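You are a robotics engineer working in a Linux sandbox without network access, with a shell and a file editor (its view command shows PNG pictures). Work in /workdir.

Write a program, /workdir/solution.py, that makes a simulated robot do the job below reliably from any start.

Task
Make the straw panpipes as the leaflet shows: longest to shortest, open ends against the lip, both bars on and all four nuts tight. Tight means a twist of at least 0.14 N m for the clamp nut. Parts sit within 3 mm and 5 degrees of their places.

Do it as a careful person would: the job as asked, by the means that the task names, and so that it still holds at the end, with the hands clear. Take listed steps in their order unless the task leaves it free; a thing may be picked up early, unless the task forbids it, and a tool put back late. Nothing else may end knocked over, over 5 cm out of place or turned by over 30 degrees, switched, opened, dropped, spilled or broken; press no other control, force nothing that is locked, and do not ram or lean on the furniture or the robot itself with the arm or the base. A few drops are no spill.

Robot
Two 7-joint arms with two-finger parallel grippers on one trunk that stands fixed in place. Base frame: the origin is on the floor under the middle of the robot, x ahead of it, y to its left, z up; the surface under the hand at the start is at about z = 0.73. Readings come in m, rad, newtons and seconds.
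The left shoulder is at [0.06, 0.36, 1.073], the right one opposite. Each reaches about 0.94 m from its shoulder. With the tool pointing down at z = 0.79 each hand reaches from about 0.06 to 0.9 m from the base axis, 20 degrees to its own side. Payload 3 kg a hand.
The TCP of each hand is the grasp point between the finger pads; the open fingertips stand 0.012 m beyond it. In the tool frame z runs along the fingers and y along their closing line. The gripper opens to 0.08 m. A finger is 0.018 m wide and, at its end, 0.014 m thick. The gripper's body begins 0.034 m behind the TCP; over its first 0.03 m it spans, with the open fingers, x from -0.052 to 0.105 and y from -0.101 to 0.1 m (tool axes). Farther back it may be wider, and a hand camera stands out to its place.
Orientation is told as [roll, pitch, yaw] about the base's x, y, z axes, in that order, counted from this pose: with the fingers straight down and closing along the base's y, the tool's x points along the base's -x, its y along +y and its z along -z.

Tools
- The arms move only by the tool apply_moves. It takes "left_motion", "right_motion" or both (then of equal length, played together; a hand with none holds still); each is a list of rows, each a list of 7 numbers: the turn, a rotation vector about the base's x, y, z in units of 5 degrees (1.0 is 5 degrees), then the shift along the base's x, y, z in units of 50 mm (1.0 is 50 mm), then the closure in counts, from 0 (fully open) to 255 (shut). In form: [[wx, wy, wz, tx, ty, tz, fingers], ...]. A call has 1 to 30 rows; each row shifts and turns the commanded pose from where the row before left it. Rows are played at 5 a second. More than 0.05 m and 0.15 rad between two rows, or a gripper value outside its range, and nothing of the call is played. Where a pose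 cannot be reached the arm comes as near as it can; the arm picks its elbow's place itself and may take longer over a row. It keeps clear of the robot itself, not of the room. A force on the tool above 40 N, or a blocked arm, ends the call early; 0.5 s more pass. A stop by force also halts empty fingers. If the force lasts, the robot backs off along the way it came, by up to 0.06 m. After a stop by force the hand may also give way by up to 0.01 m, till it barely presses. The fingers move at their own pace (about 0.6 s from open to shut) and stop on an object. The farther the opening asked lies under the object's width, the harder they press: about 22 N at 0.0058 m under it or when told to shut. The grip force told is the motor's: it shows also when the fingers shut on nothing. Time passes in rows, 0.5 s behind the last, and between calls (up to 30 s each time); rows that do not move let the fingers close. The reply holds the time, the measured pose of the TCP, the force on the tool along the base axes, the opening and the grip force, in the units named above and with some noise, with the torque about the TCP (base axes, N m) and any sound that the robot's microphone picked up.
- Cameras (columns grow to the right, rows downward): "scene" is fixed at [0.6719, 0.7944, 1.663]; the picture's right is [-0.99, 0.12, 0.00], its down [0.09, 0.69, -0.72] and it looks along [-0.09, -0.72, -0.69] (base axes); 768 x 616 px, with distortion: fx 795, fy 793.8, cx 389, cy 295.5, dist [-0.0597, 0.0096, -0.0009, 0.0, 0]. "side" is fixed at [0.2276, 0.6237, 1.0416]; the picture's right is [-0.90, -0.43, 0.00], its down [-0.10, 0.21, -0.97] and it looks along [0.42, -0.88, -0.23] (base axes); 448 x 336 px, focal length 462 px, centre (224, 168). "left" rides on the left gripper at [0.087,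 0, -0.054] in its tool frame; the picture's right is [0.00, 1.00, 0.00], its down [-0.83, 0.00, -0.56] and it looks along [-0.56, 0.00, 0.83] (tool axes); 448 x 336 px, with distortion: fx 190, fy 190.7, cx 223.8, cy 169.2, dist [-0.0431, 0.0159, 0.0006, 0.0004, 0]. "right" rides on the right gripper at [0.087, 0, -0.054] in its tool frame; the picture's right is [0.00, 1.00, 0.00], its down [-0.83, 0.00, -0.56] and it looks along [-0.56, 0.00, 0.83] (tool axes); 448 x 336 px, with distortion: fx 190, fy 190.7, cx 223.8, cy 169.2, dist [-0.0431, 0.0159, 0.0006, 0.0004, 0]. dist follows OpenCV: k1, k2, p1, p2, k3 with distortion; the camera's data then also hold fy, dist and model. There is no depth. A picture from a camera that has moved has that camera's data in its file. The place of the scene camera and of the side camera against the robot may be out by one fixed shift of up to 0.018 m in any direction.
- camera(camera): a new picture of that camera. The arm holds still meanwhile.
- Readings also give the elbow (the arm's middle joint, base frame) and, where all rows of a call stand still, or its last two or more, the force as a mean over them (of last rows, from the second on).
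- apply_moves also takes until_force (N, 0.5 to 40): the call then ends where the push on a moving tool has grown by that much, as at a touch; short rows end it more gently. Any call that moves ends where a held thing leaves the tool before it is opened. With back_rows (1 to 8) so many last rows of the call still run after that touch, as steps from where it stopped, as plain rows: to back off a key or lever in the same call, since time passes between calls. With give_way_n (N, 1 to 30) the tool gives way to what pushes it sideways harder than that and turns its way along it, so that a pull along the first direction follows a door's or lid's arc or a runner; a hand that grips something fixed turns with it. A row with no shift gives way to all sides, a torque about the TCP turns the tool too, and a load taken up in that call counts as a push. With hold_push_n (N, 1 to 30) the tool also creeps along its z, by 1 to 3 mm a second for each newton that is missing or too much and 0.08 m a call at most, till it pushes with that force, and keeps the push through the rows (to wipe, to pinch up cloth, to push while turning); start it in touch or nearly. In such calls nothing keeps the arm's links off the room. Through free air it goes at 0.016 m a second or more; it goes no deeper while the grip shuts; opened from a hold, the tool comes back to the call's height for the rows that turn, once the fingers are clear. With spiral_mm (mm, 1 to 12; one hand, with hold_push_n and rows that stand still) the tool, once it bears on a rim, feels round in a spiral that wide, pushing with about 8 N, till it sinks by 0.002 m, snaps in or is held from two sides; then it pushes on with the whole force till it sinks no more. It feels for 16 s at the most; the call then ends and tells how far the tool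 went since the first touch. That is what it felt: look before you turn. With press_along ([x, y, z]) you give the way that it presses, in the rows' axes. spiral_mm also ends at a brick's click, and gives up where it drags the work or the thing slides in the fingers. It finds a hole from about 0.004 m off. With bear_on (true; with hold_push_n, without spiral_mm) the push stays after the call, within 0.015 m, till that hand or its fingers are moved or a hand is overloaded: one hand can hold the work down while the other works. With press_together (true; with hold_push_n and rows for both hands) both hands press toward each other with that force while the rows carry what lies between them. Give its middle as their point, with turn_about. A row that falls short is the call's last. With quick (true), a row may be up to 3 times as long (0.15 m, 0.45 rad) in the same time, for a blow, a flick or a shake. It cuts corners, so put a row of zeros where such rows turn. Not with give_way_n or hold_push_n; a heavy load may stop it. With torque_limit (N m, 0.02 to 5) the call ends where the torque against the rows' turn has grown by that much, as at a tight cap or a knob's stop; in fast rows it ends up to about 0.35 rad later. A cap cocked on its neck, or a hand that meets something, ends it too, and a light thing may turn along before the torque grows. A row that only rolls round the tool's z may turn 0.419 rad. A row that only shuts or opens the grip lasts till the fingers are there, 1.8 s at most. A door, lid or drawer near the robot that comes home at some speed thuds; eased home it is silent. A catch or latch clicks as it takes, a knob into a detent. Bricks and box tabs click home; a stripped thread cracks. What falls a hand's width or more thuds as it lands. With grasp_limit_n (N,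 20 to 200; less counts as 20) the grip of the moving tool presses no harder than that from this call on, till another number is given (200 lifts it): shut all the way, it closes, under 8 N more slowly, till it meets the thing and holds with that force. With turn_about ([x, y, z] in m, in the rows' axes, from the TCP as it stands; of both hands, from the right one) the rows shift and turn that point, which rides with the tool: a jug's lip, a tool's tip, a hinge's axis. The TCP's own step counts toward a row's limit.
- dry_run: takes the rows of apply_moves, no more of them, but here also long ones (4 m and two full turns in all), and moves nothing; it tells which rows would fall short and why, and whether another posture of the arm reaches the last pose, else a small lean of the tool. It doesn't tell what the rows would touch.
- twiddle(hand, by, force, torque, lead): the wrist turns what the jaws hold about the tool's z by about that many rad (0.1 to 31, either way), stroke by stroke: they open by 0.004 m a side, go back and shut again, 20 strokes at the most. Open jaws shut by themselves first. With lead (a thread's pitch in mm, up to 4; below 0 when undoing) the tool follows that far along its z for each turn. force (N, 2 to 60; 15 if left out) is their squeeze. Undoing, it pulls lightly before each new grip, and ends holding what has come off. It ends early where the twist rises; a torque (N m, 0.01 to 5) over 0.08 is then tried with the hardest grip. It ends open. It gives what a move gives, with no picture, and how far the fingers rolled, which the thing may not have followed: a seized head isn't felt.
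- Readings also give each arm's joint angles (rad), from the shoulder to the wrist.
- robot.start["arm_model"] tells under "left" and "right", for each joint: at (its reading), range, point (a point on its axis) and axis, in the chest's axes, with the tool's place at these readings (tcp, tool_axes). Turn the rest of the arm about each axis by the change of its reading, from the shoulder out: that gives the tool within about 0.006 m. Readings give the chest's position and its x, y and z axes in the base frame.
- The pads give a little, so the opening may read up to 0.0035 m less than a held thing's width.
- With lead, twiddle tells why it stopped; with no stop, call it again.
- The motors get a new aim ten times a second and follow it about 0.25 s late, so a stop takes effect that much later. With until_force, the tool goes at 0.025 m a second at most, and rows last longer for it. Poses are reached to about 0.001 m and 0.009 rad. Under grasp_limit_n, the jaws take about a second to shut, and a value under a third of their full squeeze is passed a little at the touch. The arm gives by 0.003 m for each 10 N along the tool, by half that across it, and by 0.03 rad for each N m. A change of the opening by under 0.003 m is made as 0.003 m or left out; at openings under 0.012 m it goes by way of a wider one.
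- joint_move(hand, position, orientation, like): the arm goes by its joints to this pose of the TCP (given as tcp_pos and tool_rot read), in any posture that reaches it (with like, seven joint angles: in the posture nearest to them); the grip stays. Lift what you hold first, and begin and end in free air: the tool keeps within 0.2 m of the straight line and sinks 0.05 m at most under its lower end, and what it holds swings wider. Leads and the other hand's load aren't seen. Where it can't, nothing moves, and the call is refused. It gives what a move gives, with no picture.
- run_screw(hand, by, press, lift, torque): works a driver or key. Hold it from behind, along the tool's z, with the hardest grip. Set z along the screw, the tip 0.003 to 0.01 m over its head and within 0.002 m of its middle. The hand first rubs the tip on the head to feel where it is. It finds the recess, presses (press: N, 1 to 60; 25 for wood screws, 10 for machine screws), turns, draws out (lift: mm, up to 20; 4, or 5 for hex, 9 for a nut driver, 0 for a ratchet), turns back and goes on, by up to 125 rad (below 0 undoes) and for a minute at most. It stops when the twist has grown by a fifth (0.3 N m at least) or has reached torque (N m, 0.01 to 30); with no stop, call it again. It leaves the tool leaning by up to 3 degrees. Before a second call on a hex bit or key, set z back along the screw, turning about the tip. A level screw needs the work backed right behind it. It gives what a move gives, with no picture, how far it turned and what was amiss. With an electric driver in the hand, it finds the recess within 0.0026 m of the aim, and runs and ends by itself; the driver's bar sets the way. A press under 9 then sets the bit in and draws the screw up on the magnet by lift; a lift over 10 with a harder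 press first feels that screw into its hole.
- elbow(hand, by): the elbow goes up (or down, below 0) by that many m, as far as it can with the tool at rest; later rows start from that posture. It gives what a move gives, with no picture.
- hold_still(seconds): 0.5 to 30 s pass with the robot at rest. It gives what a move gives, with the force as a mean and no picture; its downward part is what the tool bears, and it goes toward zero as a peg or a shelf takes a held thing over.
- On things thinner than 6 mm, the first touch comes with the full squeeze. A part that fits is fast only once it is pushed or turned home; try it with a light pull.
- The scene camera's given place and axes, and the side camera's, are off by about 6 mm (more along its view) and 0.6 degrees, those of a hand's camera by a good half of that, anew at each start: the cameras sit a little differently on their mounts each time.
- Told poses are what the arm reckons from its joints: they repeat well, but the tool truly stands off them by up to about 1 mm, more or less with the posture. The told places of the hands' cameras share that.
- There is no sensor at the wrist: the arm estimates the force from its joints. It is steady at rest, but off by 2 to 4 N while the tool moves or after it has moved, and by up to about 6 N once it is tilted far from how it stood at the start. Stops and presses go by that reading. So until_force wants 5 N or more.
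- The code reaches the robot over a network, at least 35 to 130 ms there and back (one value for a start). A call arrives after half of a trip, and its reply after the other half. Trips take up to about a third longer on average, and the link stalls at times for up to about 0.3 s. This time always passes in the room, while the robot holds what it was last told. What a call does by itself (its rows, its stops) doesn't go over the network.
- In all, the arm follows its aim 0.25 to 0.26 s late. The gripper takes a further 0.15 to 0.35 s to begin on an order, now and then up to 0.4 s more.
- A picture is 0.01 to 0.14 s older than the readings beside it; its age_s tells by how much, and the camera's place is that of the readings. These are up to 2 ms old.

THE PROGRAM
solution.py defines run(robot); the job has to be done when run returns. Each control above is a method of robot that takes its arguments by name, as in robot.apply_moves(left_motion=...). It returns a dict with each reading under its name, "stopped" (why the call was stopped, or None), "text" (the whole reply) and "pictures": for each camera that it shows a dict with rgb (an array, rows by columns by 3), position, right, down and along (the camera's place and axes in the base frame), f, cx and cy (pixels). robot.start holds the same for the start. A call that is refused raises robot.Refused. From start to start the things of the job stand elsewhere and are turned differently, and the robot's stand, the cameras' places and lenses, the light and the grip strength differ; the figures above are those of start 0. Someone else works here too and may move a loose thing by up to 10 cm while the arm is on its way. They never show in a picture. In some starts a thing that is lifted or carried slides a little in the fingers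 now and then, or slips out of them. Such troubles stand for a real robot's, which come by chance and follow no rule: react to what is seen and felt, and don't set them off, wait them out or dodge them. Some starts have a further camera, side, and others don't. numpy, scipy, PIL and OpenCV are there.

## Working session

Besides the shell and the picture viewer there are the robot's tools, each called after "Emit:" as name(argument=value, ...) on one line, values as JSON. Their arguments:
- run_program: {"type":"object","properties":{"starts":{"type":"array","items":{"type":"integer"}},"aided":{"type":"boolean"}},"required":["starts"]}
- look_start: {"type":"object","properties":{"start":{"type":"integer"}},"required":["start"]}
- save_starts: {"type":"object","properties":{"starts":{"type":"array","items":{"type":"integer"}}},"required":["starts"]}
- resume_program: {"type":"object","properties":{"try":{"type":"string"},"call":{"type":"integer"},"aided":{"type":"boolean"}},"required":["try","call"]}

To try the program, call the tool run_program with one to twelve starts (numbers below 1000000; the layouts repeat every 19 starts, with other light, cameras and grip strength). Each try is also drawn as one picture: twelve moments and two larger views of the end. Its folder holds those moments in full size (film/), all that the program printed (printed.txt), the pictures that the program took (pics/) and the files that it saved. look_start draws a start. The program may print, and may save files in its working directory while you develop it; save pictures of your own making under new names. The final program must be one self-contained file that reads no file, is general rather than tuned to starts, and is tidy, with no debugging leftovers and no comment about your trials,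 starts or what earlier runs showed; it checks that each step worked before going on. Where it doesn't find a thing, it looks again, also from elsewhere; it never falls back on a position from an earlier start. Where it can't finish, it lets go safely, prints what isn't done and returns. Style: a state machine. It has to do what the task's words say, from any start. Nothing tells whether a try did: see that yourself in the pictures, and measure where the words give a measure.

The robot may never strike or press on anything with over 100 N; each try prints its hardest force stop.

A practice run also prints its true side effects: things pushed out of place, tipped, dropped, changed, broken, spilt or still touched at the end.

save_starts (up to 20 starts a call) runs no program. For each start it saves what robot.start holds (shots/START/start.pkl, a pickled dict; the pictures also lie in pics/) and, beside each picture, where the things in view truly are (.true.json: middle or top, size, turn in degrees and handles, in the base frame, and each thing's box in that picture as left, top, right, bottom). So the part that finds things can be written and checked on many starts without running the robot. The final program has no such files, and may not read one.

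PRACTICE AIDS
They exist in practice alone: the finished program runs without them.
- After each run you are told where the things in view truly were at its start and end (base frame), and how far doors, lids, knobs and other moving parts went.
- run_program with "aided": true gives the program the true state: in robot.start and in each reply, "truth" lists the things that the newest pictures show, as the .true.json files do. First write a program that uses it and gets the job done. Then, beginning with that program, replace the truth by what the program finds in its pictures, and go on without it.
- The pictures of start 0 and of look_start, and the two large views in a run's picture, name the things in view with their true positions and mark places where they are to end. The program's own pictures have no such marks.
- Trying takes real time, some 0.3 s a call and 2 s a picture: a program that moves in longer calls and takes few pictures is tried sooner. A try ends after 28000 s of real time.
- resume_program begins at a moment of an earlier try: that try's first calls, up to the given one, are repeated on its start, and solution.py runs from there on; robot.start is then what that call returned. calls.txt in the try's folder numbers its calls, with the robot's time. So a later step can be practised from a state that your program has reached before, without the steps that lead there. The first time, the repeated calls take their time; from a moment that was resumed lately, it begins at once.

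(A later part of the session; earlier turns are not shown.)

```bash
cd /workdir; sed -n 1,420p src/e_job.py
```

```text
# ---------------------------------------------------------------------------------------------- the job

Grasp = namedtuple("Grasp", "arm pose direct")  # direct: the same hand can take the part on to its place


class Job:
    """The state machine. Each state does one step and returns the next state, or None at the end."""

    TRIES = 8
    DRAW_IN = 0.04      # the frame is drawn so far from the leaflet, to make room for the hand
    STRAW_GRIP = 0.039  # from the open end
    BETWEEN_RAILS = 0.0535  # where the fingertips stroke a straw
    FRAME_TURN = 1.2 * DEG  # the loose frame turns along with a nut only under a twist well over TIGHT
    BAR_GRIP = 0.068    # from the first hole, which thus stays in the camera's view
    TIPPING = (-20 * DEG, 48 * DEG)  # the pitches between which the hand's body stays off the table
    # For the right arm: the place looked at on the frame, the distance, and the hand's pitch and yaw in degrees.
    CALIBRATION_VIEWS = [(0, 0, 0.26, 20, 0), (0, 0.15, 0.2, 0, -70), (0, 0.16, 0.17, 0, -20), (0, 0.13, 0.17, 0, 90),
                         (0, 0, 0.17, 10, 140), (0, -0.17, 0.17, 0, 90), (0, -0.16, 0.17, 0, 20), (0.05, 0, 0.17, 0, 0)]

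    def __init__(self, robot):
        self.arms = [Arm(robot, "right"), Arm(robot, "left")]
        self.arm = None                 # the arm at work; the other one is parked
        self.frame = self.first_place = self.home = None
        self.overviews = []
        self.tries = Counter()
        self.part = self.held = None
        self.overhang = 0.0             # how far the far end of a held straw or bar stands out from the fingers
        self.straws_laid, self.gaps = 0, []
        self.bars_on, self.bar_astray = [], False
        self.turned = [None] * 4        # how far each stud's nut has been run down
        self.tight = [False] * 4
        self.put_aside = []             # the place of a nut that has just been set down

    def run(self):
        state = self.find_frame
        try:
            while state:
                try:
                    state = state()
                except Hitch as hitch:
                    print(f"{state.__name__}: {hitch}")
                    self.count(state.__name__ + " failed", self.part)
                    state = self.recover
        except GiveUp as reason:
            print(f"Giving up: {reason}.")
            for step in (self.recover, self.park):
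                try:
                    step()
                except Hitch as hitch:
                    print(hitch)
        self.report()

    def count(self, *what):
        """Counts a try at something, and returns how many went before it."""
        self.tries[what] += 1
        if self.tries[what] > self.TRIES:
            raise GiveUp(f"too many tries ({', '.join(map(str, what))})")
        return self.tries[what] - 1

    def report(self):
        missing = [f"{11 - self.straws_laid} straws"] if self.straws_laid < 11 else []
        missing += [f"straw {number + 1} at the lip" for number, gap in enumerate(self.gaps) if abs(gap) > 0.003]
        missing += [f"the {name} bar" for name in BARS if name not in self.bars_on]
        missing += [f"the {name} nut" for name, tight in zip(STUD_NAMES, self.tight) if not tight]
        print("Not done: " + ", ".join(missing) + "." if missing else "The panpipes are finished.")

    # ------------------------------------------------------------------------------------------ moving about

    def can(self, arm, pose, overhang=0.0):
        """Whether an arm reaches a pose with its hand, and the end of a rod in it, clear of the leaflet."""
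        if self.first_place is None:
            return arm.reaches(pose)
        points = np.vstack([HAND_CORNERS @ tool_axes(*pose[3:]).T, overhang * direction(pose[4])])
        x, y, z = local(self.first_place, pose[:3] + points).T
        room = np.maximum(LEAFLET_X + (z + PLATE) * np.tan(LEAFLET_LEAN) - x, np.abs(y) - LEAFLET_HALF_WIDTH)
        return arm.reaches(pose) and room.min() > 0.008

    def travel(self, goal, opening=None):
        """Up, across and down to a pose; the way across is drawn in toward the robot till it is clear."""
        arm, goal = self.arm, self.arm.wound(goal)
        arm.rise()
        overhang = self.overhang if arm.holds_something else 0.0
        arm.opening = arm.opening if opening is None else opening
        ends = np.array([arm.pose, above(goal)])
        inward = np.c_[[0.45, 0.15 * arm.side] - ends[:, :2], np.zeros((2, 3))]
        ways = [ends + share * inward for share in (0, 0.1, 0.2, 0.4, 0.6, 0.8, 1)]
        clear = (way for way in ways if all(self.can(arm, pose, overhang) for pose in np.linspace(*way, 20)[1:-1]))
        arm.go(*next(clear, ways[-1]), ends[1])
        if goal[2] < TRAVEL_Z:
            arm.creep(goal)

    def park(self):
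        if self.arm:
            self.travel(np.array([0.42, 0.52 * self.arm.side, TABLE_Z + 0.25, 0, 0]), OPEN)
            if self.arm.is_tangled:
                self.arm.untangle()

    def use(self, arm):
        """Makes an arm the one at work, with the other one out of its way and its camera calibrated."""
        if arm is not self.arm:
            self.park()
            self.arm = arm
        if not arm.calibrated and self.frame is not None:
            self.calibrate_camera()

    def by_preference(self):
        return sorted(self.arms, key=lambda arm: arm is not self.arm)

    def nearest_arm(self, point):
        return min(self.arms, key=lambda arm: np.linalg.norm(point[:3] - arm.shoulder))

    def use_for(self, pose):
        """Goes on with the arm at work if it reaches a pose, else with the nearest one."""
        self.use(self.arm if self.arm.reaches(pose) else self.nearest_arm(pose))

    def bare_table(self, x=0.0, y=None):
        """A place on the table before the rest of the bars, within reach of both hands; y is in base coordinates."""
        spot = place(self.home, [-0.2 + x, 0.08, -PLATE])
        return spot if y is None else np.array([spot[0], y, spot[2]])

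    def pick(self, plan, opening, widths, squeeze, overhang=0.0):
        """Grips a part that has one of some widths, and lifts it. Returns the pose in which it was gripped."""
        self.use(plan.arm)
        arm, pose = plan.arm, plan.pose
        self.travel(raised(pose, 0.015), opening)
        if not arm.feel(pose) and arm.tcp[2] > pose[2] + 0.004:
            raise Hitch("something is in the way of the fingers")
        gripped = arm.now
        arm.grip(SHUT, grasp_limit_n=squeeze)
        found = arm.read("grip_width")
        if not any(width - 0.0035 < found < width + 0.0015 for width in widths):
            arm.grip(opening)
            raise Hitch(f"the fingers closed to {1000 * found:.0f} mm")
        self.overhang = overhang
        arm.rise()
        return gripped

    def put_down(self, pose, opening):
        """Lowers what the hand holds till it is at a pose or touches, and lets go of it."""
        self.travel(above(pose))
        self.arm.feel(self.arm.wound(pose))
        self.arm.grip(opening)
        self.held, self.overviews = None, []

    # ------------------------------------------------------------------------------------------ looking

    def view_of(self, target, distance):
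        """A view of a place by the arm that gets closest to it."""
        def stand(arm):
            poses = [arm.pose_to_see(target, distance, pitch * DEG, arm.heading(target) / 2) for pitch in (20, 10, 0)]
            return next((pose for pose in poses if arm.reaches(pose)), poses[-1])

        self.use(next((arm for arm in self.by_preference() if arm.reaches(stand(arm))),
                      self.nearest_arm(target)))
        self.travel(self.arm.within_reach(stand(self.arm)), OPEN)
        return self.arm.look()

    def search(self, spot, places):
        """Yields what spot(view) finds: in the overviews at hand, and then in new ones of the given places."""
        for view in reversed(self.overviews):
            yield from spot(view)
        self.overviews = self.overviews[-1:] if self.straws_laid < 11 else []
        for x, y in places + [(0.05, 0.0), (-0.17, -0.18), (-0.17, 0.18), (0.1, -0.48), (0.1, 0.48), (0.2, 0.0)]:
            self.overviews.append(self.view_of(place(self.first_place, [x, y, 0]), 0.32))
            yield from spot(self.overviews[-1])

    def may_be_loose(self, view, points, colour):
        """At which points a colour in a view is neither the leaflet's, nor a label's, nor that of a fitted part."""
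        def seen_at(height):
            rays = points - view.eye
            return local(self.frame, view.eye + rays * (self.frame[2] + height - view.eye[2]) / rays[..., 2:])

        x, y, _ = np.moveaxis(local(self.first_place, points), -1, 0)
        taken = (x > LEAFLET_X) & (np.abs(y) < LEAFLET_HALF_WIDTH + 0.2 * x - 0.04)
        taken |= (np.abs(seen_at(0)[..., :2]) < [0.014, 0.135]).all(-1)
        for number, length in enumerate(STRAW_LENGTHS[:self.straws_laid]):
            off = seen_at(STRAW_Z)[..., :2] - [LIP_X + length / 2, SLOT_Y[number]]
            taken |= (np.abs(off) < [length / 2 + 0.01, 0.012]).all(-1) & (NOTES[number] == colour)
        for stud, turned in zip(STUDS, self.turned):
            taken |= (np.linalg.norm((seen_at(NUT_Z - 0.005) - stud)[..., :2], axis=-1) < 0.022) & (turned is not None)
        return ~taken

    def track_frame(self, view):
        """Takes the frame's pose from the labels in a view, if they are where they should be."""
        found = locate_frame(view, self.frame)
        if found:
            self.frame = found[0]
        return found is not None

    def over_frame(self, back=0.0, height=0.0):
        return np.r_[place(self.frame, [0.11 - back, 0, 0.145 + height]), 10 * DEG, self.frame[3]]

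    def hover(self, seat):
        """Brings the held straw or bar near seat(), clear of the labels, and finds them afresh. Returns the view."""
        for again in (False, True):
            if again:
                self.look_at_frame()
            self.travel(above(pose_to_bring(*self.held, seat())) + np.r_[0.012 * direction(self.frame[3]), 0, 0])
            view = self.arm.look()
            if self.track_frame(view):
                break
        return view

    def look_at_frame(self):
        """Takes a view of the whole frame and finds it there, searching farther off if it has moved."""
        arm = self.arm
        for back, height in ((0, 0), (0.06, 0.1)):
            pose = self.over_frame(back, height)
            if arm.holds_something and self.part in BARS:
                pose[4] += 90 * DEG
            self.travel(arm.within_reach(pose), None if arm.holds_something else OPEN)
            view = arm.look()
            for reach, turn in ((0.025, 8 * DEG), (0.15, 30 * DEG)):
                pose, count = match_labels(view, self.frame, reach, turn)
                found = locate_frame(view, pose, loose=True) if count > 3.5 else None
                if found:
                    self.frame = found[0]
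                    if height == 0:
                        return view
                    break
        raise Hitch("the frame is not where it was")

    def calibrate_camera(self):
        """Finds how the working arm's camera sits on its mount, and its colour cast, from views of the labels."""
        arm, sightings, woods = self.arm, [], []
        mirror = -arm.side
        for x, y, distance, pitch, yaw in self.CALIBRATION_VIEWS:
            target = place(self.frame, [x, mirror * y, 0])
            pose = arm.within_reach(arm.pose_to_see(target, distance, pitch * DEG, self.frame[3] + mirror * yaw * DEG))
            if not self.can(arm, pose):
                continue
            self.travel(pose, OPEN)
            view = arm.look()
            found = locate_frame(view, self.frame, 0.02)
            if found:
                sightings.append((view, *found[1:]))
                corners = place(self.frame, grid(span(0.004, 0.001), [-0.148, -0.143, 0.143, 0.148]))
                woods += list(view.at(view.rgb, corners)[view.sees(corners)])
        if len(sightings) < 3:
            raise Hitch(f"the {arm.name} camera sees too few letters")
        correction, frame, scatter = calibrate(sightings, self.frame)
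        if scatter > 0.8:
            raise Hitch(f"the views of the {arm.name} camera do not agree")
        cast = colour_cast(sightings, frame)
        arm.correction, arm.cast, arm.calibrated, self.frame = correction, arm.cast * cast, True, frame
        if woods:
            wood = np.median(woods, 0) / cast
            arm.wood = np.clip(1 - wood.min() / wood.max(), 0.5, 0.68)

    # ------------------------------------------------------------------------------------------ states: the frame

    def find_frame(self):
        for arm in self.arms[::-1]:
            self.use(arm)
        for warmth, (x, y) in product((0, -0.09, 0.09), ((0.65, -0.2), (0.65, 0.15), (0.5, -0.45), (0.45, 0.0))):
            for arm in self.arms:
                arm.cast = np.exp([warmth, 0, -warmth])
            guess = np.array([x, y, TABLE_Z + PLATE, 0.0])
            pose, count = match_labels(self.view_of(guess[:3], 0.33), guess, 0.25, 40 * DEG)
            if count > 5:
                self.frame = self.first_place = pose
                self.use(self.nearest_arm(pose))
                self.first_place = self.frame.copy()
                self.home = np.r_[place(self.frame, [-self.DRAW_IN, 0, 0]), self.frame[3]]
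                return self.inspect
        raise GiveUp("the frame is nowhere to be seen")

    def inspect(self):
        """Looks at the frame and chooses the first step that is not done."""
        if self.arm.is_tangled:
            self.park()
        self.use_for(self.over_frame())
        view = self.look_at_frame()
        self.part, state = next(self.steps_left(view), (None, self.finish))
        return state

    def steps_left(self, view):
        """Yields each part that still needs work, with the state that does it, in the order of the leaflet."""
        if not self.bar_astray:
            if not self.bars_on:
                self.straws_laid = next((n for n in range(11) if not straw_is_laid(view, self.frame, n)), 11)
            self.gaps = [gap_to_lip(view, self.frame, number) for number in range(self.straws_laid)]
            for number, gap in enumerate(self.gaps):
                tries = self.tries["seat", number, self.stage()]
                if abs(gap) > 0.0012 + 0.0003 * tries and tries < 6:
                    yield number, self.seat_straw
        if not self.straws_laid and local(self.home, self.frame[:3])[0] > 0.008 and self.tries["draw in",] < 3:
            yield None, self.draw_frame_in
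        if self.straws_laid < 11:
            yield self.straws_laid, self.fetch_straw
        for name in BARS:
            if name not in self.bars_on and bar_is_on(view, self.frame, name):
                self.bars_on, self.bar_astray = self.bars_on + [name], False
            if name not in self.bars_on:
                yield name, self.fetch_bar
        if self.frame_has_strayed() and self.tries["square",] < self.TRIES:
            yield None, self.square_frame
        for stud, turned in enumerate(self.turned):
            if turned is None or turned < FREE_TURN:
                yield stud, self.fetch_nut if turned is None else self.run_nut_down
        for stud, tight in enumerate(self.tight):  # last, since a clamped straw can hardly be moved
            if not tight:
                yield stud, self.tighten_nut

    def stage(self):
        return "clamped" if any(self.tight) else "under the bars" if self.bars_on else "bare"

    def frame_has_strayed(self):
        """Whether the frame is well off its working place, or is getting far from where it stood at first."""
        middles = np.array([place(pose, STUDS.mean(0))[:2] for pose in (self.frame, self.home, self.first_place)])
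        from_home, from_first = np.linalg.norm(middles[1:] - middles[0], axis=1)
        askew = abs(wrap(self.frame[3] - self.home[3]))
        return from_home > 0.015 or from_first > self.DRAW_IN + 0.006 or askew > 6 * DEG

    def recover(self):
        """After a hitch: puts what the hand still holds on the bare table and gets the hand clear."""
        arm = self.arm
        if arm.holds_something and self.held is not None:
            self.put_down(np.r_[self.bare_table() + 0.017 * UP, 0, self.home[3] - arm.side * 70 * DEG], 0.035)
        elif arm.opening == SHUT:
            arm.grip(float(arm.read("grip_width")) + 0.006)
        self.held, self.overviews = None, []
        arm.rise()
        return self.find_frame if self.home is None else self.inspect

    def draw_frame_in(self):
        """Hooks the open fingers behind the front rail and draws the frame away from the leaflet."""
        self.count("draw in")
        hook = np.r_[place(self.frame, [0.05, 0.012, 0.0145]), 0, self.frame[3]]
        way = np.r_[(local(self.home, self.frame[:3])[0] + 0.0035) * direction(self.frame[3]), 0, 0]
        self.use_for(hook)
        self.travel(hook, OPEN)
        hook = self.arm.wound(hook)
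        self.arm.push(hook - way, step=0.004, until_force=15)
        self.arm.push(hook - 0.92 * way, settle=0)
        self.frame[:3] -= 0.92 * way[:3]
        return self.inspect

    def square_frame(self):
        """Takes the frame by its front bar and slides it back to its working place."""
        self.count("square")
        handle = STUDS[list(BARS["white"])].mean(0) + (BAR_Z + 0.005) * UP
        here, there = (np.r_[place(pose, handle), 0, pose[3] + 90 * DEG] for pose in (self.frame, self.home))
        there[2] = here[2]
        self.use(self.nearest_arm(here))
        self.travel(here, 0.026)
        self.arm.grip(SHUT, grasp_limit_n=200)
        self.arm.push(*np.linspace(self.arm.wound(here), self.arm.wound(there), 9)[1:], step=0.005, until_force=15)
        self.arm.grip(0.026)
        self.frame = np.r_[self.home[:2], self.frame[2], self.home[3]]
        return self.inspect

    def finish(self):
        self.park()
        return None

    # ------------------------------------------------------------------------------------------ states: straws

    def straw_release(self, number):
        """Where a straw is let go: just over its notches and a little short of the lip."""
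        return seat_of_straw(self.frame, number) + np.r_[0.005 * direction(self.frame[3]) + 0.0115 * UP, 0, 0]

    def plan_straw(self, straw, number, grip):
        """The hand and pose to take a straw with; it leans no more than its reach calls for."""
        plans = []
        for lean in np.array([0, -5, -10, -15]) * DEG:
            pitch = np.clip(lean - straw[4], -15 * DEG, 25 * DEG)
            pose = np.r_[point_on(straw, grip) + (tip_drop(pitch + straw[4]) - 0.004) * UP, pitch, straw[3]]
            release = pose_to_bring(straw, pose, self.straw_release(number))
            for arm in self.by_preference():
                if self.can(arm, pose):
                    plans.append(Grasp(arm, arm.wound(pose), self.can(arm, release) and abs(release[3]) < 17 * DEG))
        return max(plans, key=lambda plan: plan.direct, default=None)

    def fetch_straw(self):
        number = self.part
        grip = min(self.STRAW_GRIP + 0.014 * (self.count("straw", number) // 2), STRAW_LENGTHS[number] - 0.02)

        def spot(view):
            rough = spot_straw(view, number, self.may_be_loose)
            return [] if rough is None else [rough]

        for rough in self.search(spot, [(0.02, -0.3), (0.02, 0.31)]):
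            straw, plan = self.close_look_at_straw(rough, number, grip)
            if plan:
                break
        else:
            raise Hitch(f"the {NOTES[number]} straw is nowhere within reach")
        self.pick(plan, 0.026, [2 * STRAW_RADIUS], 20, STRAW_LENGTHS[number] - grip)
        self.held = (straw, plan.pose)
        return self.lay_straw if plan.direct else self.set_straw_aside

    def close_look_at_straw(self, rough, number, grip):
        """Measures a straw from beside and from over it; gives its pose and how to take it."""
        plan = self.plan_straw(rough, number, grip)
        if plan is None:
            return None, None
        self.use(plan.arm)
        self.travel(self.arm.beside(raised(plan.pose, 0.16), 0.075), OPEN)
        beside = self.arm.look()
        rough = spot_straw(beside, number, self.may_be_loose)
        plan = None if rough is None else self.plan_straw(rough, number, grip)
        if plan is None:
            return None, None
        self.use(plan.arm)
        self.travel(raised(plan.pose, 0.066), 0.05)
        straw = measure_straw([beside, self.arm.look()], rough, number)
        return straw, None if straw is None else self.plan_straw(straw, number, grip)

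    def set_straw_aside(self):
        """Lays the straw level on the bare table, where either hand can take it afresh."""
        goal = np.r_[self.bare_table(-0.08, -0.1) + (STRAW_RADIUS + 0.001) * UP, -50 * DEG, 0.0]
        pose = pose_to_bring(*self.held, goal)
        pose[3] = np.clip(pose[3], -15 * DEG, 25 * DEG)
        pose[2] = max(pose[2], TABLE_Z + 0.002 + tip_drop(pose[3]))
        self.put_down(pose, 0.02)
        return self.fetch_straw
```

```bash
cd /workdir; sed -n 420,800p src/e_job.py
```

```text
    def lay_straw(self):
        arm, number = self.arm, self.part
        view = self.hover(lambda: self.straw_release(number))
        now = arm.now
        expected = carried(*self.held, now)
        straw = measure_held_straw(view, expected, number) if arm.holds_something else None
        if straw is None:
            raise Hitch("the straw is not in the fingers as it was")
        if not shows_bore(view, straw):
            raise Hitch("the straw is held the wrong way round")
        straw[3] = expected[3]
        straw[4] = straw[4] if abs(straw[4]) > 2 * DEG else 0.0
        release = pose_to_bring(straw, now, self.straw_release(number))
        release[2] = max(release[2], self.frame[2] + STRAW_Z + STRAW_RADIUS + 0.0015 + tip_drop(release[3]))
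        self.held = (straw, now)
        if abs(release[3]) > 19 * DEG or not self.can(arm, release):
            return self.set_straw_aside
        arm.go(above(release), settle=0)
        arm.creep(release)
        arm.grip(0.017)
        self.held = None
        return self.inspect

    def seat_straw(self):
        """Sets a fingertip on the straw and strokes it up to the lip, or back off the lip's top."""
        number, gap = self.part, self.gaps[self.part]
        depth = 0.003 + 0.0005 * min(self.count("seat", number, self.stage()), 3)
        stroke = np.clip(gap + np.copysign(0.0025, gap), -0.01, 0.01)
        inward = -np.copysign(0.004, SLOT_Y[number])  # clear of the nuts; and the seam between the pads would slip
        top = place(self.frame, [self.BETWEEN_RAILS + stroke / 2, SLOT_Y[number] + inward, STRAW_Z + STRAW_RADIUS])
        touches = [np.r_[top + tip_drop(pitch) * UP, pitch, self.frame[3]] for pitch in -5 * DEG * np.arange(4)]
        self.use_for(touches[-1])
        touch = self.arm.wound(next((pose for pose in touches if self.arm.reaches(pose)), touches[-1]))
        self.travel(raised(touch, 0.008), SHUT)
        pressed = raised(touch, -depth)
        self.arm.push(pressed, pressed, pressed - np.r_[stroke * direction(self.frame[3]), 0, 0], step=0.002)
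        return self.inspect

    # ------------------------------------------------------------------------------------------ states: bars

    def plan_bar(self, bar):
        pose = np.r_[point_on(bar, self.BAR_GRIP) + 0.004 * UP, np.clip(-bar[4], -12 * DEG, 12 * DEG), bar[3]]
        release = pose_to_bring(bar, pose, seat_of_bar(self.frame, self.part))
        plans = [Grasp(arm, arm.wound(pose), self.can(arm, release)) for arm in self.by_preference()
                 if self.can(arm, pose)]
        return max(plans, key=lambda plan: plan.direct, default=None)

    def fetch_bar(self):
        name = self.part
        self.count("bar", name)
        self.overviews = []

        def spot(view):
            rough = spot_bar(view, name, lambda points: local(self.first_place, points)[..., 0] < LEAFLET_X)
            if rough is None:
                return []
            return [rough, np.r_[point_on(rough, hole_distance(name)), rough[3] - np.pi, 0.0]]

        for rough in self.search(spot, [(-0.1, 0.0)]):
            plan = self.plan_bar(rough)
            if plan is None:
                continue
            self.use(plan.arm)
            views = []
            for aside, height in ((0.06, 0.09), (0.0, 0.065)):
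                over = plan.pose + np.r_[height * UP - 0.025 * direction(rough[3]), 0, 0]
                self.travel(self.arm.beside(over, aside), OPEN)
                views.append(self.arm.look())
            bar = measure_bar(views, rough)
            plan = None if bar is None else self.plan_bar(bar)
            if plan:
                break
        else:
            raise Hitch(f"the {name} bar is nowhere within reach")
        self.pick(plan, 0.029, [BAR_WIDTH, BAR_HEIGHT], 200, hole_distance(name) + BAR_END - self.BAR_GRIP)
        self.held, self.bar_astray = (bar, plan.pose), True
        on_frame = local(self.frame, point_on(bar, np.array([0.0, hole_distance(name)])))[:, 0].max() > 0.01
        if self.arm.read("grip_width") < BAR_WIDTH - 0.0035:
            return self.roll_bar_over
        return self.lay_bar if plan.direct and (self.bars_on or not on_frame) else self.set_bar_aside

    def put_bar_on_table(self, height):
        """Lays the held bar on the bare table, and returns the pose of the hand that lets go of it."""
        yaw = self.home[3] + 90 * DEG
        goal = np.r_[self.bare_table() - 0.2 * direction(yaw) + (height + 0.001) * UP, yaw, 0.0]
        pose = pose_to_bring(*self.held, goal)
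        pose[3] = np.clip(pose[3], -15 * DEG, 25 * DEG)
        pose[2] = max(pose[2], TABLE_Z + 0.002 + tip_drop(pose[3]))
        self.put_down(pose, 0.026)
        self.bar_astray = False
        return self.arm.wound(pose)

    def set_bar_aside(self):
        """Lays the bar on the bare table, so that the straws can be checked before it is taken afresh."""
        self.put_bar_on_table(BAR_HEIGHT)
        return self.inspect

    def roll_bar_over(self):
        """Stands a bar that is on its side on the bare table, and drags its top edge over with one fingertip."""
        pose = self.put_bar_on_table(BAR_WIDTH)
        across = np.r_[direction(pose[4] - np.pi / 2), 0, 0]
        pose[2] = TABLE_Z + BAR_WIDTH + tip_drop(pose[3])
        edge = pose - (self.arm.read("grip_width") / 2 - BAR_HEIGHT / 2 + 0.003) * across
        self.arm.go(raised(pose, 0.003), raised(edge, 0.003), step=0.005)
        self.arm.push(raised(edge, -0.0015), raised(edge, -0.0015) + 0.006 * across,
                      raised(edge, -0.004) + 0.012 * across, step=0.001)
        return self.inspect

    def check_held_bar(self, view):
        """Takes the bar's place in the fingers from a new view, and returns the bar's pose."""
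        now = self.arm.now
        bar = measure_held_bar(view, carried(*self.held, now)) if self.arm.holds_something else None
        if bar is None:
            raise Hitch("the bar is not in the fingers as it was")
        bar[3] = now[4] + np.clip(wrap(bar[3] - now[4]) / 2, -0.003, 0.003)  # the pads keep it in line with the hand
        self.held = (bar, now)
        return bar

    def lay_bar(self):
        """Brings the holes over the studs and lowers the bar; lets go only once it is seen to be down on both."""
        arm, name = self.arm, self.part
        for swing in np.array([0, -0.3, 0.3, 0, -0.55, 0.55]) * DEG:
            self.check_held_bar(self.hover(lambda: seat_of_bar(self.frame, name)))
            seat = seat_of_bar(self.frame, name)
            release = raised(pose_to_bring(*self.held, seat + [0, 0, 0, swing, 0]), 0.001)
            if abs(release[3]) > 15 * DEG:
                break
            release[2] = max(release[2], seat[2] - BAR_HEIGHT + 0.0015 + tip_drop(release[3]))
            arm.home_in(raised(release, 0.026))
            arm.feel(release)
            bar = self.check_held_bar(arm.look())
            if (point_on(bar, np.array([0.0, hole_distance(name)]))[:, 2] < seat[2] + 0.012).all():
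                arm.grip(0.025)
                self.held = None
                return self.inspect
        return self.set_bar_aside

    # ------------------------------------------------------------------------------------------ states: nuts

    @staticmethod
    def nut_grip(nut, pitch, yaw):
        """The pose that has a nut between the pads, with the fingertips just over what it lies on."""
        tilt = nut_tilt(nut)
        under = min(0.005 if 5 * DEG < tilt < 55 * DEG else 0.007, nut_drop(tilt) - 0.002, nut[2] - TABLE_Z - 0.002)
        return np.r_[nut[:3] - (tip_drop(pitch) - under) / np.cos(pitch) * tool_axes(pitch, yaw)[:, 2], pitch, yaw]

    def nut_on_stud(self, stud):
        """The pose of a nut that has just caught a stud's thread."""
        return np.r_[place(self.frame, STUDS[stud] + NUT_Z * UP), 0, 0]

    def grip_over_stud(self, arm, stud, pitch):
        """The pose, from the side of the arm's shoulder, in which a hand can set a nut on a stud; or None."""
        nut = self.nut_on_stud(stud)
        poses = [self.nut_grip(nut, pitch, arm.heading(nut) + swing * DEG) for swing in (0, 15, -15, 30, -30)]
        return next((pose for pose in poses if self.can(arm, pose)), None)

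    def grips_of_nut(self, nut, yaws, pitches):
        """Yields each arm and pose, the likeliest first, that can take a nut."""
        for yaw in yaws:
            for pitch in np.array(pitches) * DEG:
                for arm in self.by_preference():
                    pose = arm.wound(self.nut_grip(nut, pitch, yaw))
                    if self.can(arm, pose):
                        yield arm, pose

    def plan_nut(self, nut, stud, attempt):
        """The hand and pose to take a nut with; None if it is out of reach."""
        tilt = nut_tilt(nut)
        if tilt < 30 * DEG:  # the fingers close along the racks' rails, unless that has failed before
            first = (0, 45, -45, 90)[attempt % 4]
            yaws = self.first_place[3] + np.array(sorted(range(-60, 61, 15), key=lambda yaw: abs(yaw - first))) * DEG
            plans = [Grasp(arm, pose, tilt < 5 * DEG and self.grip_over_stud(arm, stud, pose[3]) is not None)
                     for arm, pose in self.grips_of_nut(nut, yaws, (0, -5, -10, -15))]
            if plans:
                return max(plans, key=lambda plan: plan.direct)

        def slant_left(plan):
            upright = upright_pitch(nut, plan.pose)
            return max(abs(upright - np.clip(upright, *self.TIPPING)), 25 * DEG)

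        yaws = np.arange(4) * np.pi / 2 + (bearing(nut_axis(nut)) if np.sin(tilt) > 0.4 else self.home[3] + attempt)
        plans = [Grasp(arm, pose, False)
                 for arm, pose in self.grips_of_nut(nut, yaws, (0, -10, 10, -20, 20, 25, 30, 35, 40))]
        return min(plans, key=slant_left, default=None)

    def fetch_nut(self):
        stud = self.part
        attempt, side = self.count("nut", stud), np.sign(STUDS[stud, 1])

        def spot(view):
            points = [point for point in spot_nuts(view, self.may_be_loose)
                      if abs(local(self.first_place, point)[1]) < 0.52]
            return sorted(points, key=lambda point: point[0])

        candidates, self.put_aside, self.overviews = self.put_aside, [], []
        for rough in chain(candidates, self.search(spot, [(0.14, 0.29 * side), (0.14, -0.29 * side)])):
            views = self.close_views(rough)
            nut = measure_nut(views, rough)
            if nut is None or not self.may_be_loose(views[0], nut[:3], "red"):
                continue
            for other in range(4):
                if self.has_caught(nut, other):
                    self.turned[other] = self.turned_at_most(nut, other)
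                    return self.inspect
            plan = self.plan_nut(nut, stud, attempt)
            if plan:
                break
        else:
            raise Hitch("no loose nut is within reach")
        gripped = self.pick(plan, 0.034, [2 * NUT_RADIUS + 0.001, NUT_STAND + KNOB / 2, KNOB], 200)
        self.held = ((nut[:3] - gripped[:3]) @ tool_axes(*plan.pose[3:]) * [1, 0, 1], upright_pitch(nut, plan.pose))
        return self.start_nut if plan.direct and self.arm.read("grip_width") > 0.018 else self.set_nut_aside

    def close_views(self, point):
        """Two views of a place, from as near as the hand gets."""
        views = []
        self.use(next((arm for arm in self.by_preference() if np.linalg.norm((point - arm.shoulder)[:2]) < 0.8),
                      self.nearest_arm(point)))
        arm = self.arm
        for swing in (35, -35):
            poses = [arm.pose_to_see(point, distance, pitch * DEG, arm.heading(point) + swing * DEG)
                     for distance, pitch in ((0.14, 0), (0.17, -10), (0.21, -10), (0.26, -10))]
            self.travel(next((pose for pose in poses if self.can(arm, pose)), arm.within_reach(poses[-1])), OPEN)
            views.append(arm.look())
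        return views

    def has_caught(self, nut, stud):
        off = nut - self.nut_on_stud(stud)
        return np.linalg.norm(off[:2]) < 0.005 and -0.011 < off[2] < 0.002

    def turned_at_most(self, nut, stud):
        """How far a nut on a stud may have been run down, to judge by its height."""
        return np.clip((self.nut_on_stud(stud)[2] - nut[2] + 0.0005) / THREAD_PITCH * 2 * np.pi, 0, FREE_TURN)

    def set_nut_aside(self):
        """Sets the nut on the bare table, tipped toward upright as far as the table lets the hand lean."""
        offset, upright = self.held
        spot = self.bare_table(-0.01, 0.05 * self.arm.side * (self.count("nut aside", self.part) % 3))
        pitch, yaw = np.clip(upright, *self.TIPPING), self.home[3] - self.arm.side * 90 * DEG
        axes = tool_axes(pitch, yaw)
        pose = np.r_[spot + (nut_drop(pitch - upright) + 0.0015) * UP - axes @ offset, pitch, yaw]
        lowest = min((HAND_CORNERS @ axes.T)[:, 2].min() - 0.003, -tip_drop(pitch) - 0.0015)
        pose[2] = max(pose[2], TABLE_Z - lowest)
        self.put_down(pose, 0.034)
        self.put_aside = [spot + NUT_STAND * UP]
        return self.fetch_nut

    def start_nut(self):
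        """Sets the nut over its stud, feeling round for the hole if it stays on top."""
        arm, stud, offset = self.arm, self.part, self.held[0]
        pitch = arm.pose[3]
        view = self.look_at_frame()
        if not arm.holds_something:
            raise Hitch("the nut is not in the fingers")
        shift, pose = measure_held_nut(view, offset, pitch), self.grip_over_stud(arm, stud, pitch)
        if pose is None or shift is None:
            return self.set_nut_aside
        pose[:3] = self.nut_on_stud(stud)[:3] - tool_axes(*pose[3:]) @ (offset + shift) - 0.0007 * UP
        self.travel(raised(pose, 0.009))
        for hop in ((0, 0), (1, 0), (-1, 0), (0, 1), (0, -1), (1, 1), (-1, 1), (1, -1), (-1, -1), (2, 0), (-2, 0)):
            down = arm.wound(pose) + np.r_[spin(pose[4]) @ [*hop, 0] * 0.0016, 0, 0]
            arm.go(raised(arm.pose, max(down[2] + 0.009 - arm.pose[2], 0)), raised(down, 0.009), step=0.005)
            arm.push(down, step=0.002)
            if arm.tcp[2] < down[2] + 0.0025:
                self.held, self.turned[stud] = None, 0.0
                arm.grip(0.03)
                return self.run_nut_down
        return self.set_nut_aside

    def lose_track_of_nut(self, stud, why):
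        """Has the next search for a nut begin at its stud."""
        self.turned[stud], self.put_aside = None, [self.nut_on_stud(stud)[:3]]
        raise Hitch(why)

    def see_nut_on_stud(self, stud):
        """Measures the nut between the open fingers from two sides."""
        arm, views = self.arm, []
        for swing in (-35, 35):
            arm.go(np.r_[arm.pose[:4], arm.heading(arm.pose) + swing * DEG], step=0.005)
            views.append(arm.look())
        guess = raised(self.nut_on_stud(stud), -THREAD_PITCH * min(self.turned[stud], FULL_TURN) / (2 * np.pi))
        nut, share = fit_outline(views, nut_outline, guess, [0.002, 0.002, 0.002, 0.1, 0.1], (6, 3, 1.5))
        if share < 0.5 or nut_tilt(nut) > 6 * DEG or not self.has_caught(nut, stud):
            self.lose_track_of_nut(stud, "the nut has not caught the thread")
        return nut

    def go_round_nut(self, stud):
        """Brings the open fingers round a nut on its stud. Returns the first and the last yaw of a stroke."""
        middle = self.nut_on_stud(stud)[:3]
        middle[2] = self.frame[2] + BAR_Z + 0.005
        for pitch in np.array([0, 0, -8, -12, -16]) * DEG:
            for arm in self.by_preference():
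                centre = np.r_[middle + tip_drop(pitch) * UP, pitch, 0.0]
                for mean, half in ((arm.middle_yaw(middle), 2.5), (arm.heading(middle), 0.75)):
                    if all(self.can(arm, centre + [0, 0, 0, 0, yaw]) for yaw in mean + span(half, half / 8)):
                        if arm is not self.arm or np.linalg.norm(arm.tcp - centre[:3]) > 0.01:
                            self.use(arm)
                            self.look_at_frame()
                            centre[:2] = self.nut_on_stud(stud)[:2]
                            self.travel(above(centre) + [0, 0, 0, 0, arm.heading(middle)], 0.03)
                        arm.creep(np.r_[centre[:4], arm.pose[4]])
                        centre[:2] = self.see_nut_on_stud(stud)[:2]
                        return centre, mean + half, mean - half
        raise GiveUp(f"the {STUD_NAMES[stud]} stud is out of reach")

    def run_nut_down(self):
        """Turns the nut in long strokes till it is a little short of the bar."""
        stud = self.part
        self.count("run down", stud)
        centre, first, last = self.go_round_nut(stud)
        arm = self.arm
        arm.opening = 0.028
        arm.go(np.r_[centre[:4], arm.pose[4]], step=0.005)
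        while self.turned[stud] < FREE_TURN:
            stroke = min(first - last, FREE_TURN + 0.05 - self.turned[stud])
            arm.turn(first - arm.pose[4])
            self.grip_nut()
            self.turned[stud] += stroke
            arm.turn(-stroke)
            arm.grip(0.028)
        if self.see_nut_on_stud(stud)[2] > self.nut_on_stud(stud)[2] - 0.0035:
            self.lose_track_of_nut(stud, "the nut has not gone down its stud")
        return self.inspect

    def grip_nut(self):
        self.arm.grip(SHUT, grasp_limit_n=200)
        if not 0.018 < self.arm.read("grip_width") < 0.0235:
            raise Hitch("the nut is not between the fingers")

    def tighten_nut(self):
        """Twists the nut stroke by stroke, till the twist is ample or the frame turns along."""
        stud = self.part
        self.count("tighten", stud)
        centre, _, _ = self.go_round_nut(stud)
        arm, yaw = self.arm, self.frame[3]
        start = np.r_[centre[:4], arm.heading(centre) + 0.75]
        arm.go(start, step=0.005)
        idle = [arm.twist(-0.1) for _ in range(7)]
        firm_strokes = 0
        for _ in range(8):
            arm.go(start, step=0.005)
            twists, ample, gives = self.tightening_stroke(stud, start[4] - 1.45, idle)
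            firm_strokes += np.convolve(twists, np.ones(4) / 4).max() > 1.4 * TIGHT  # a weak grip slips round the knob
            if gives:
                self.look_at_frame()
            frame_turned = yaw - self.frame[3] > 0.8 * self.FRAME_TURN
            if ample or firm_strokes > 1 or (frame_turned and max(twists) > TIGHT):
                print(f"The {STUD_NAMES[stud]} nut is tight: {max(twists):.2f} N m.")
                self.tight[stud] = True
            if self.tight[stud] or gives:
                return self.inspect
        raise Hitch("the nut does not come tight")

    def tightening_stroke(self, stud, last_yaw, idle):
        """Turns the nut in small steps, bearing down on it; adds the torques read while it runs free to idle.

        Returns the twists over idle, whether they became ample, and whether the frame seems to turn along."""
        arm, twists, ample, gives = self.arm, [0.0, 0.0], False, False
        self.grip_nut()
        arm.push(raised(arm.pose, -0.0025), step=0.002)
        while arm.pose[4] > last_yaw and not (ample or gives):
            runs_free = self.turned[stud] < FULL_TURN - 0.1
            step = 0.11 if runs_free and twists[-1] < TIGHT else 0.05
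            self.turned[stud] += step
            torque = arm.twist(-step)
            if runs_free:
                idle.append(torque)
            twists.append(torque - np.median(idle))
            ample = min(twists[-2:]) > 2 * TIGHT and self.turned[stud] > FULL_TURN + 0.35
            gives = self.frame[3] - frame_yaw(arm.look(), self.frame) > self.FRAME_TURN
        arm.grip(0.028)
        return twists, ample, gives


def run(robot):
    Job(robot).run()
```

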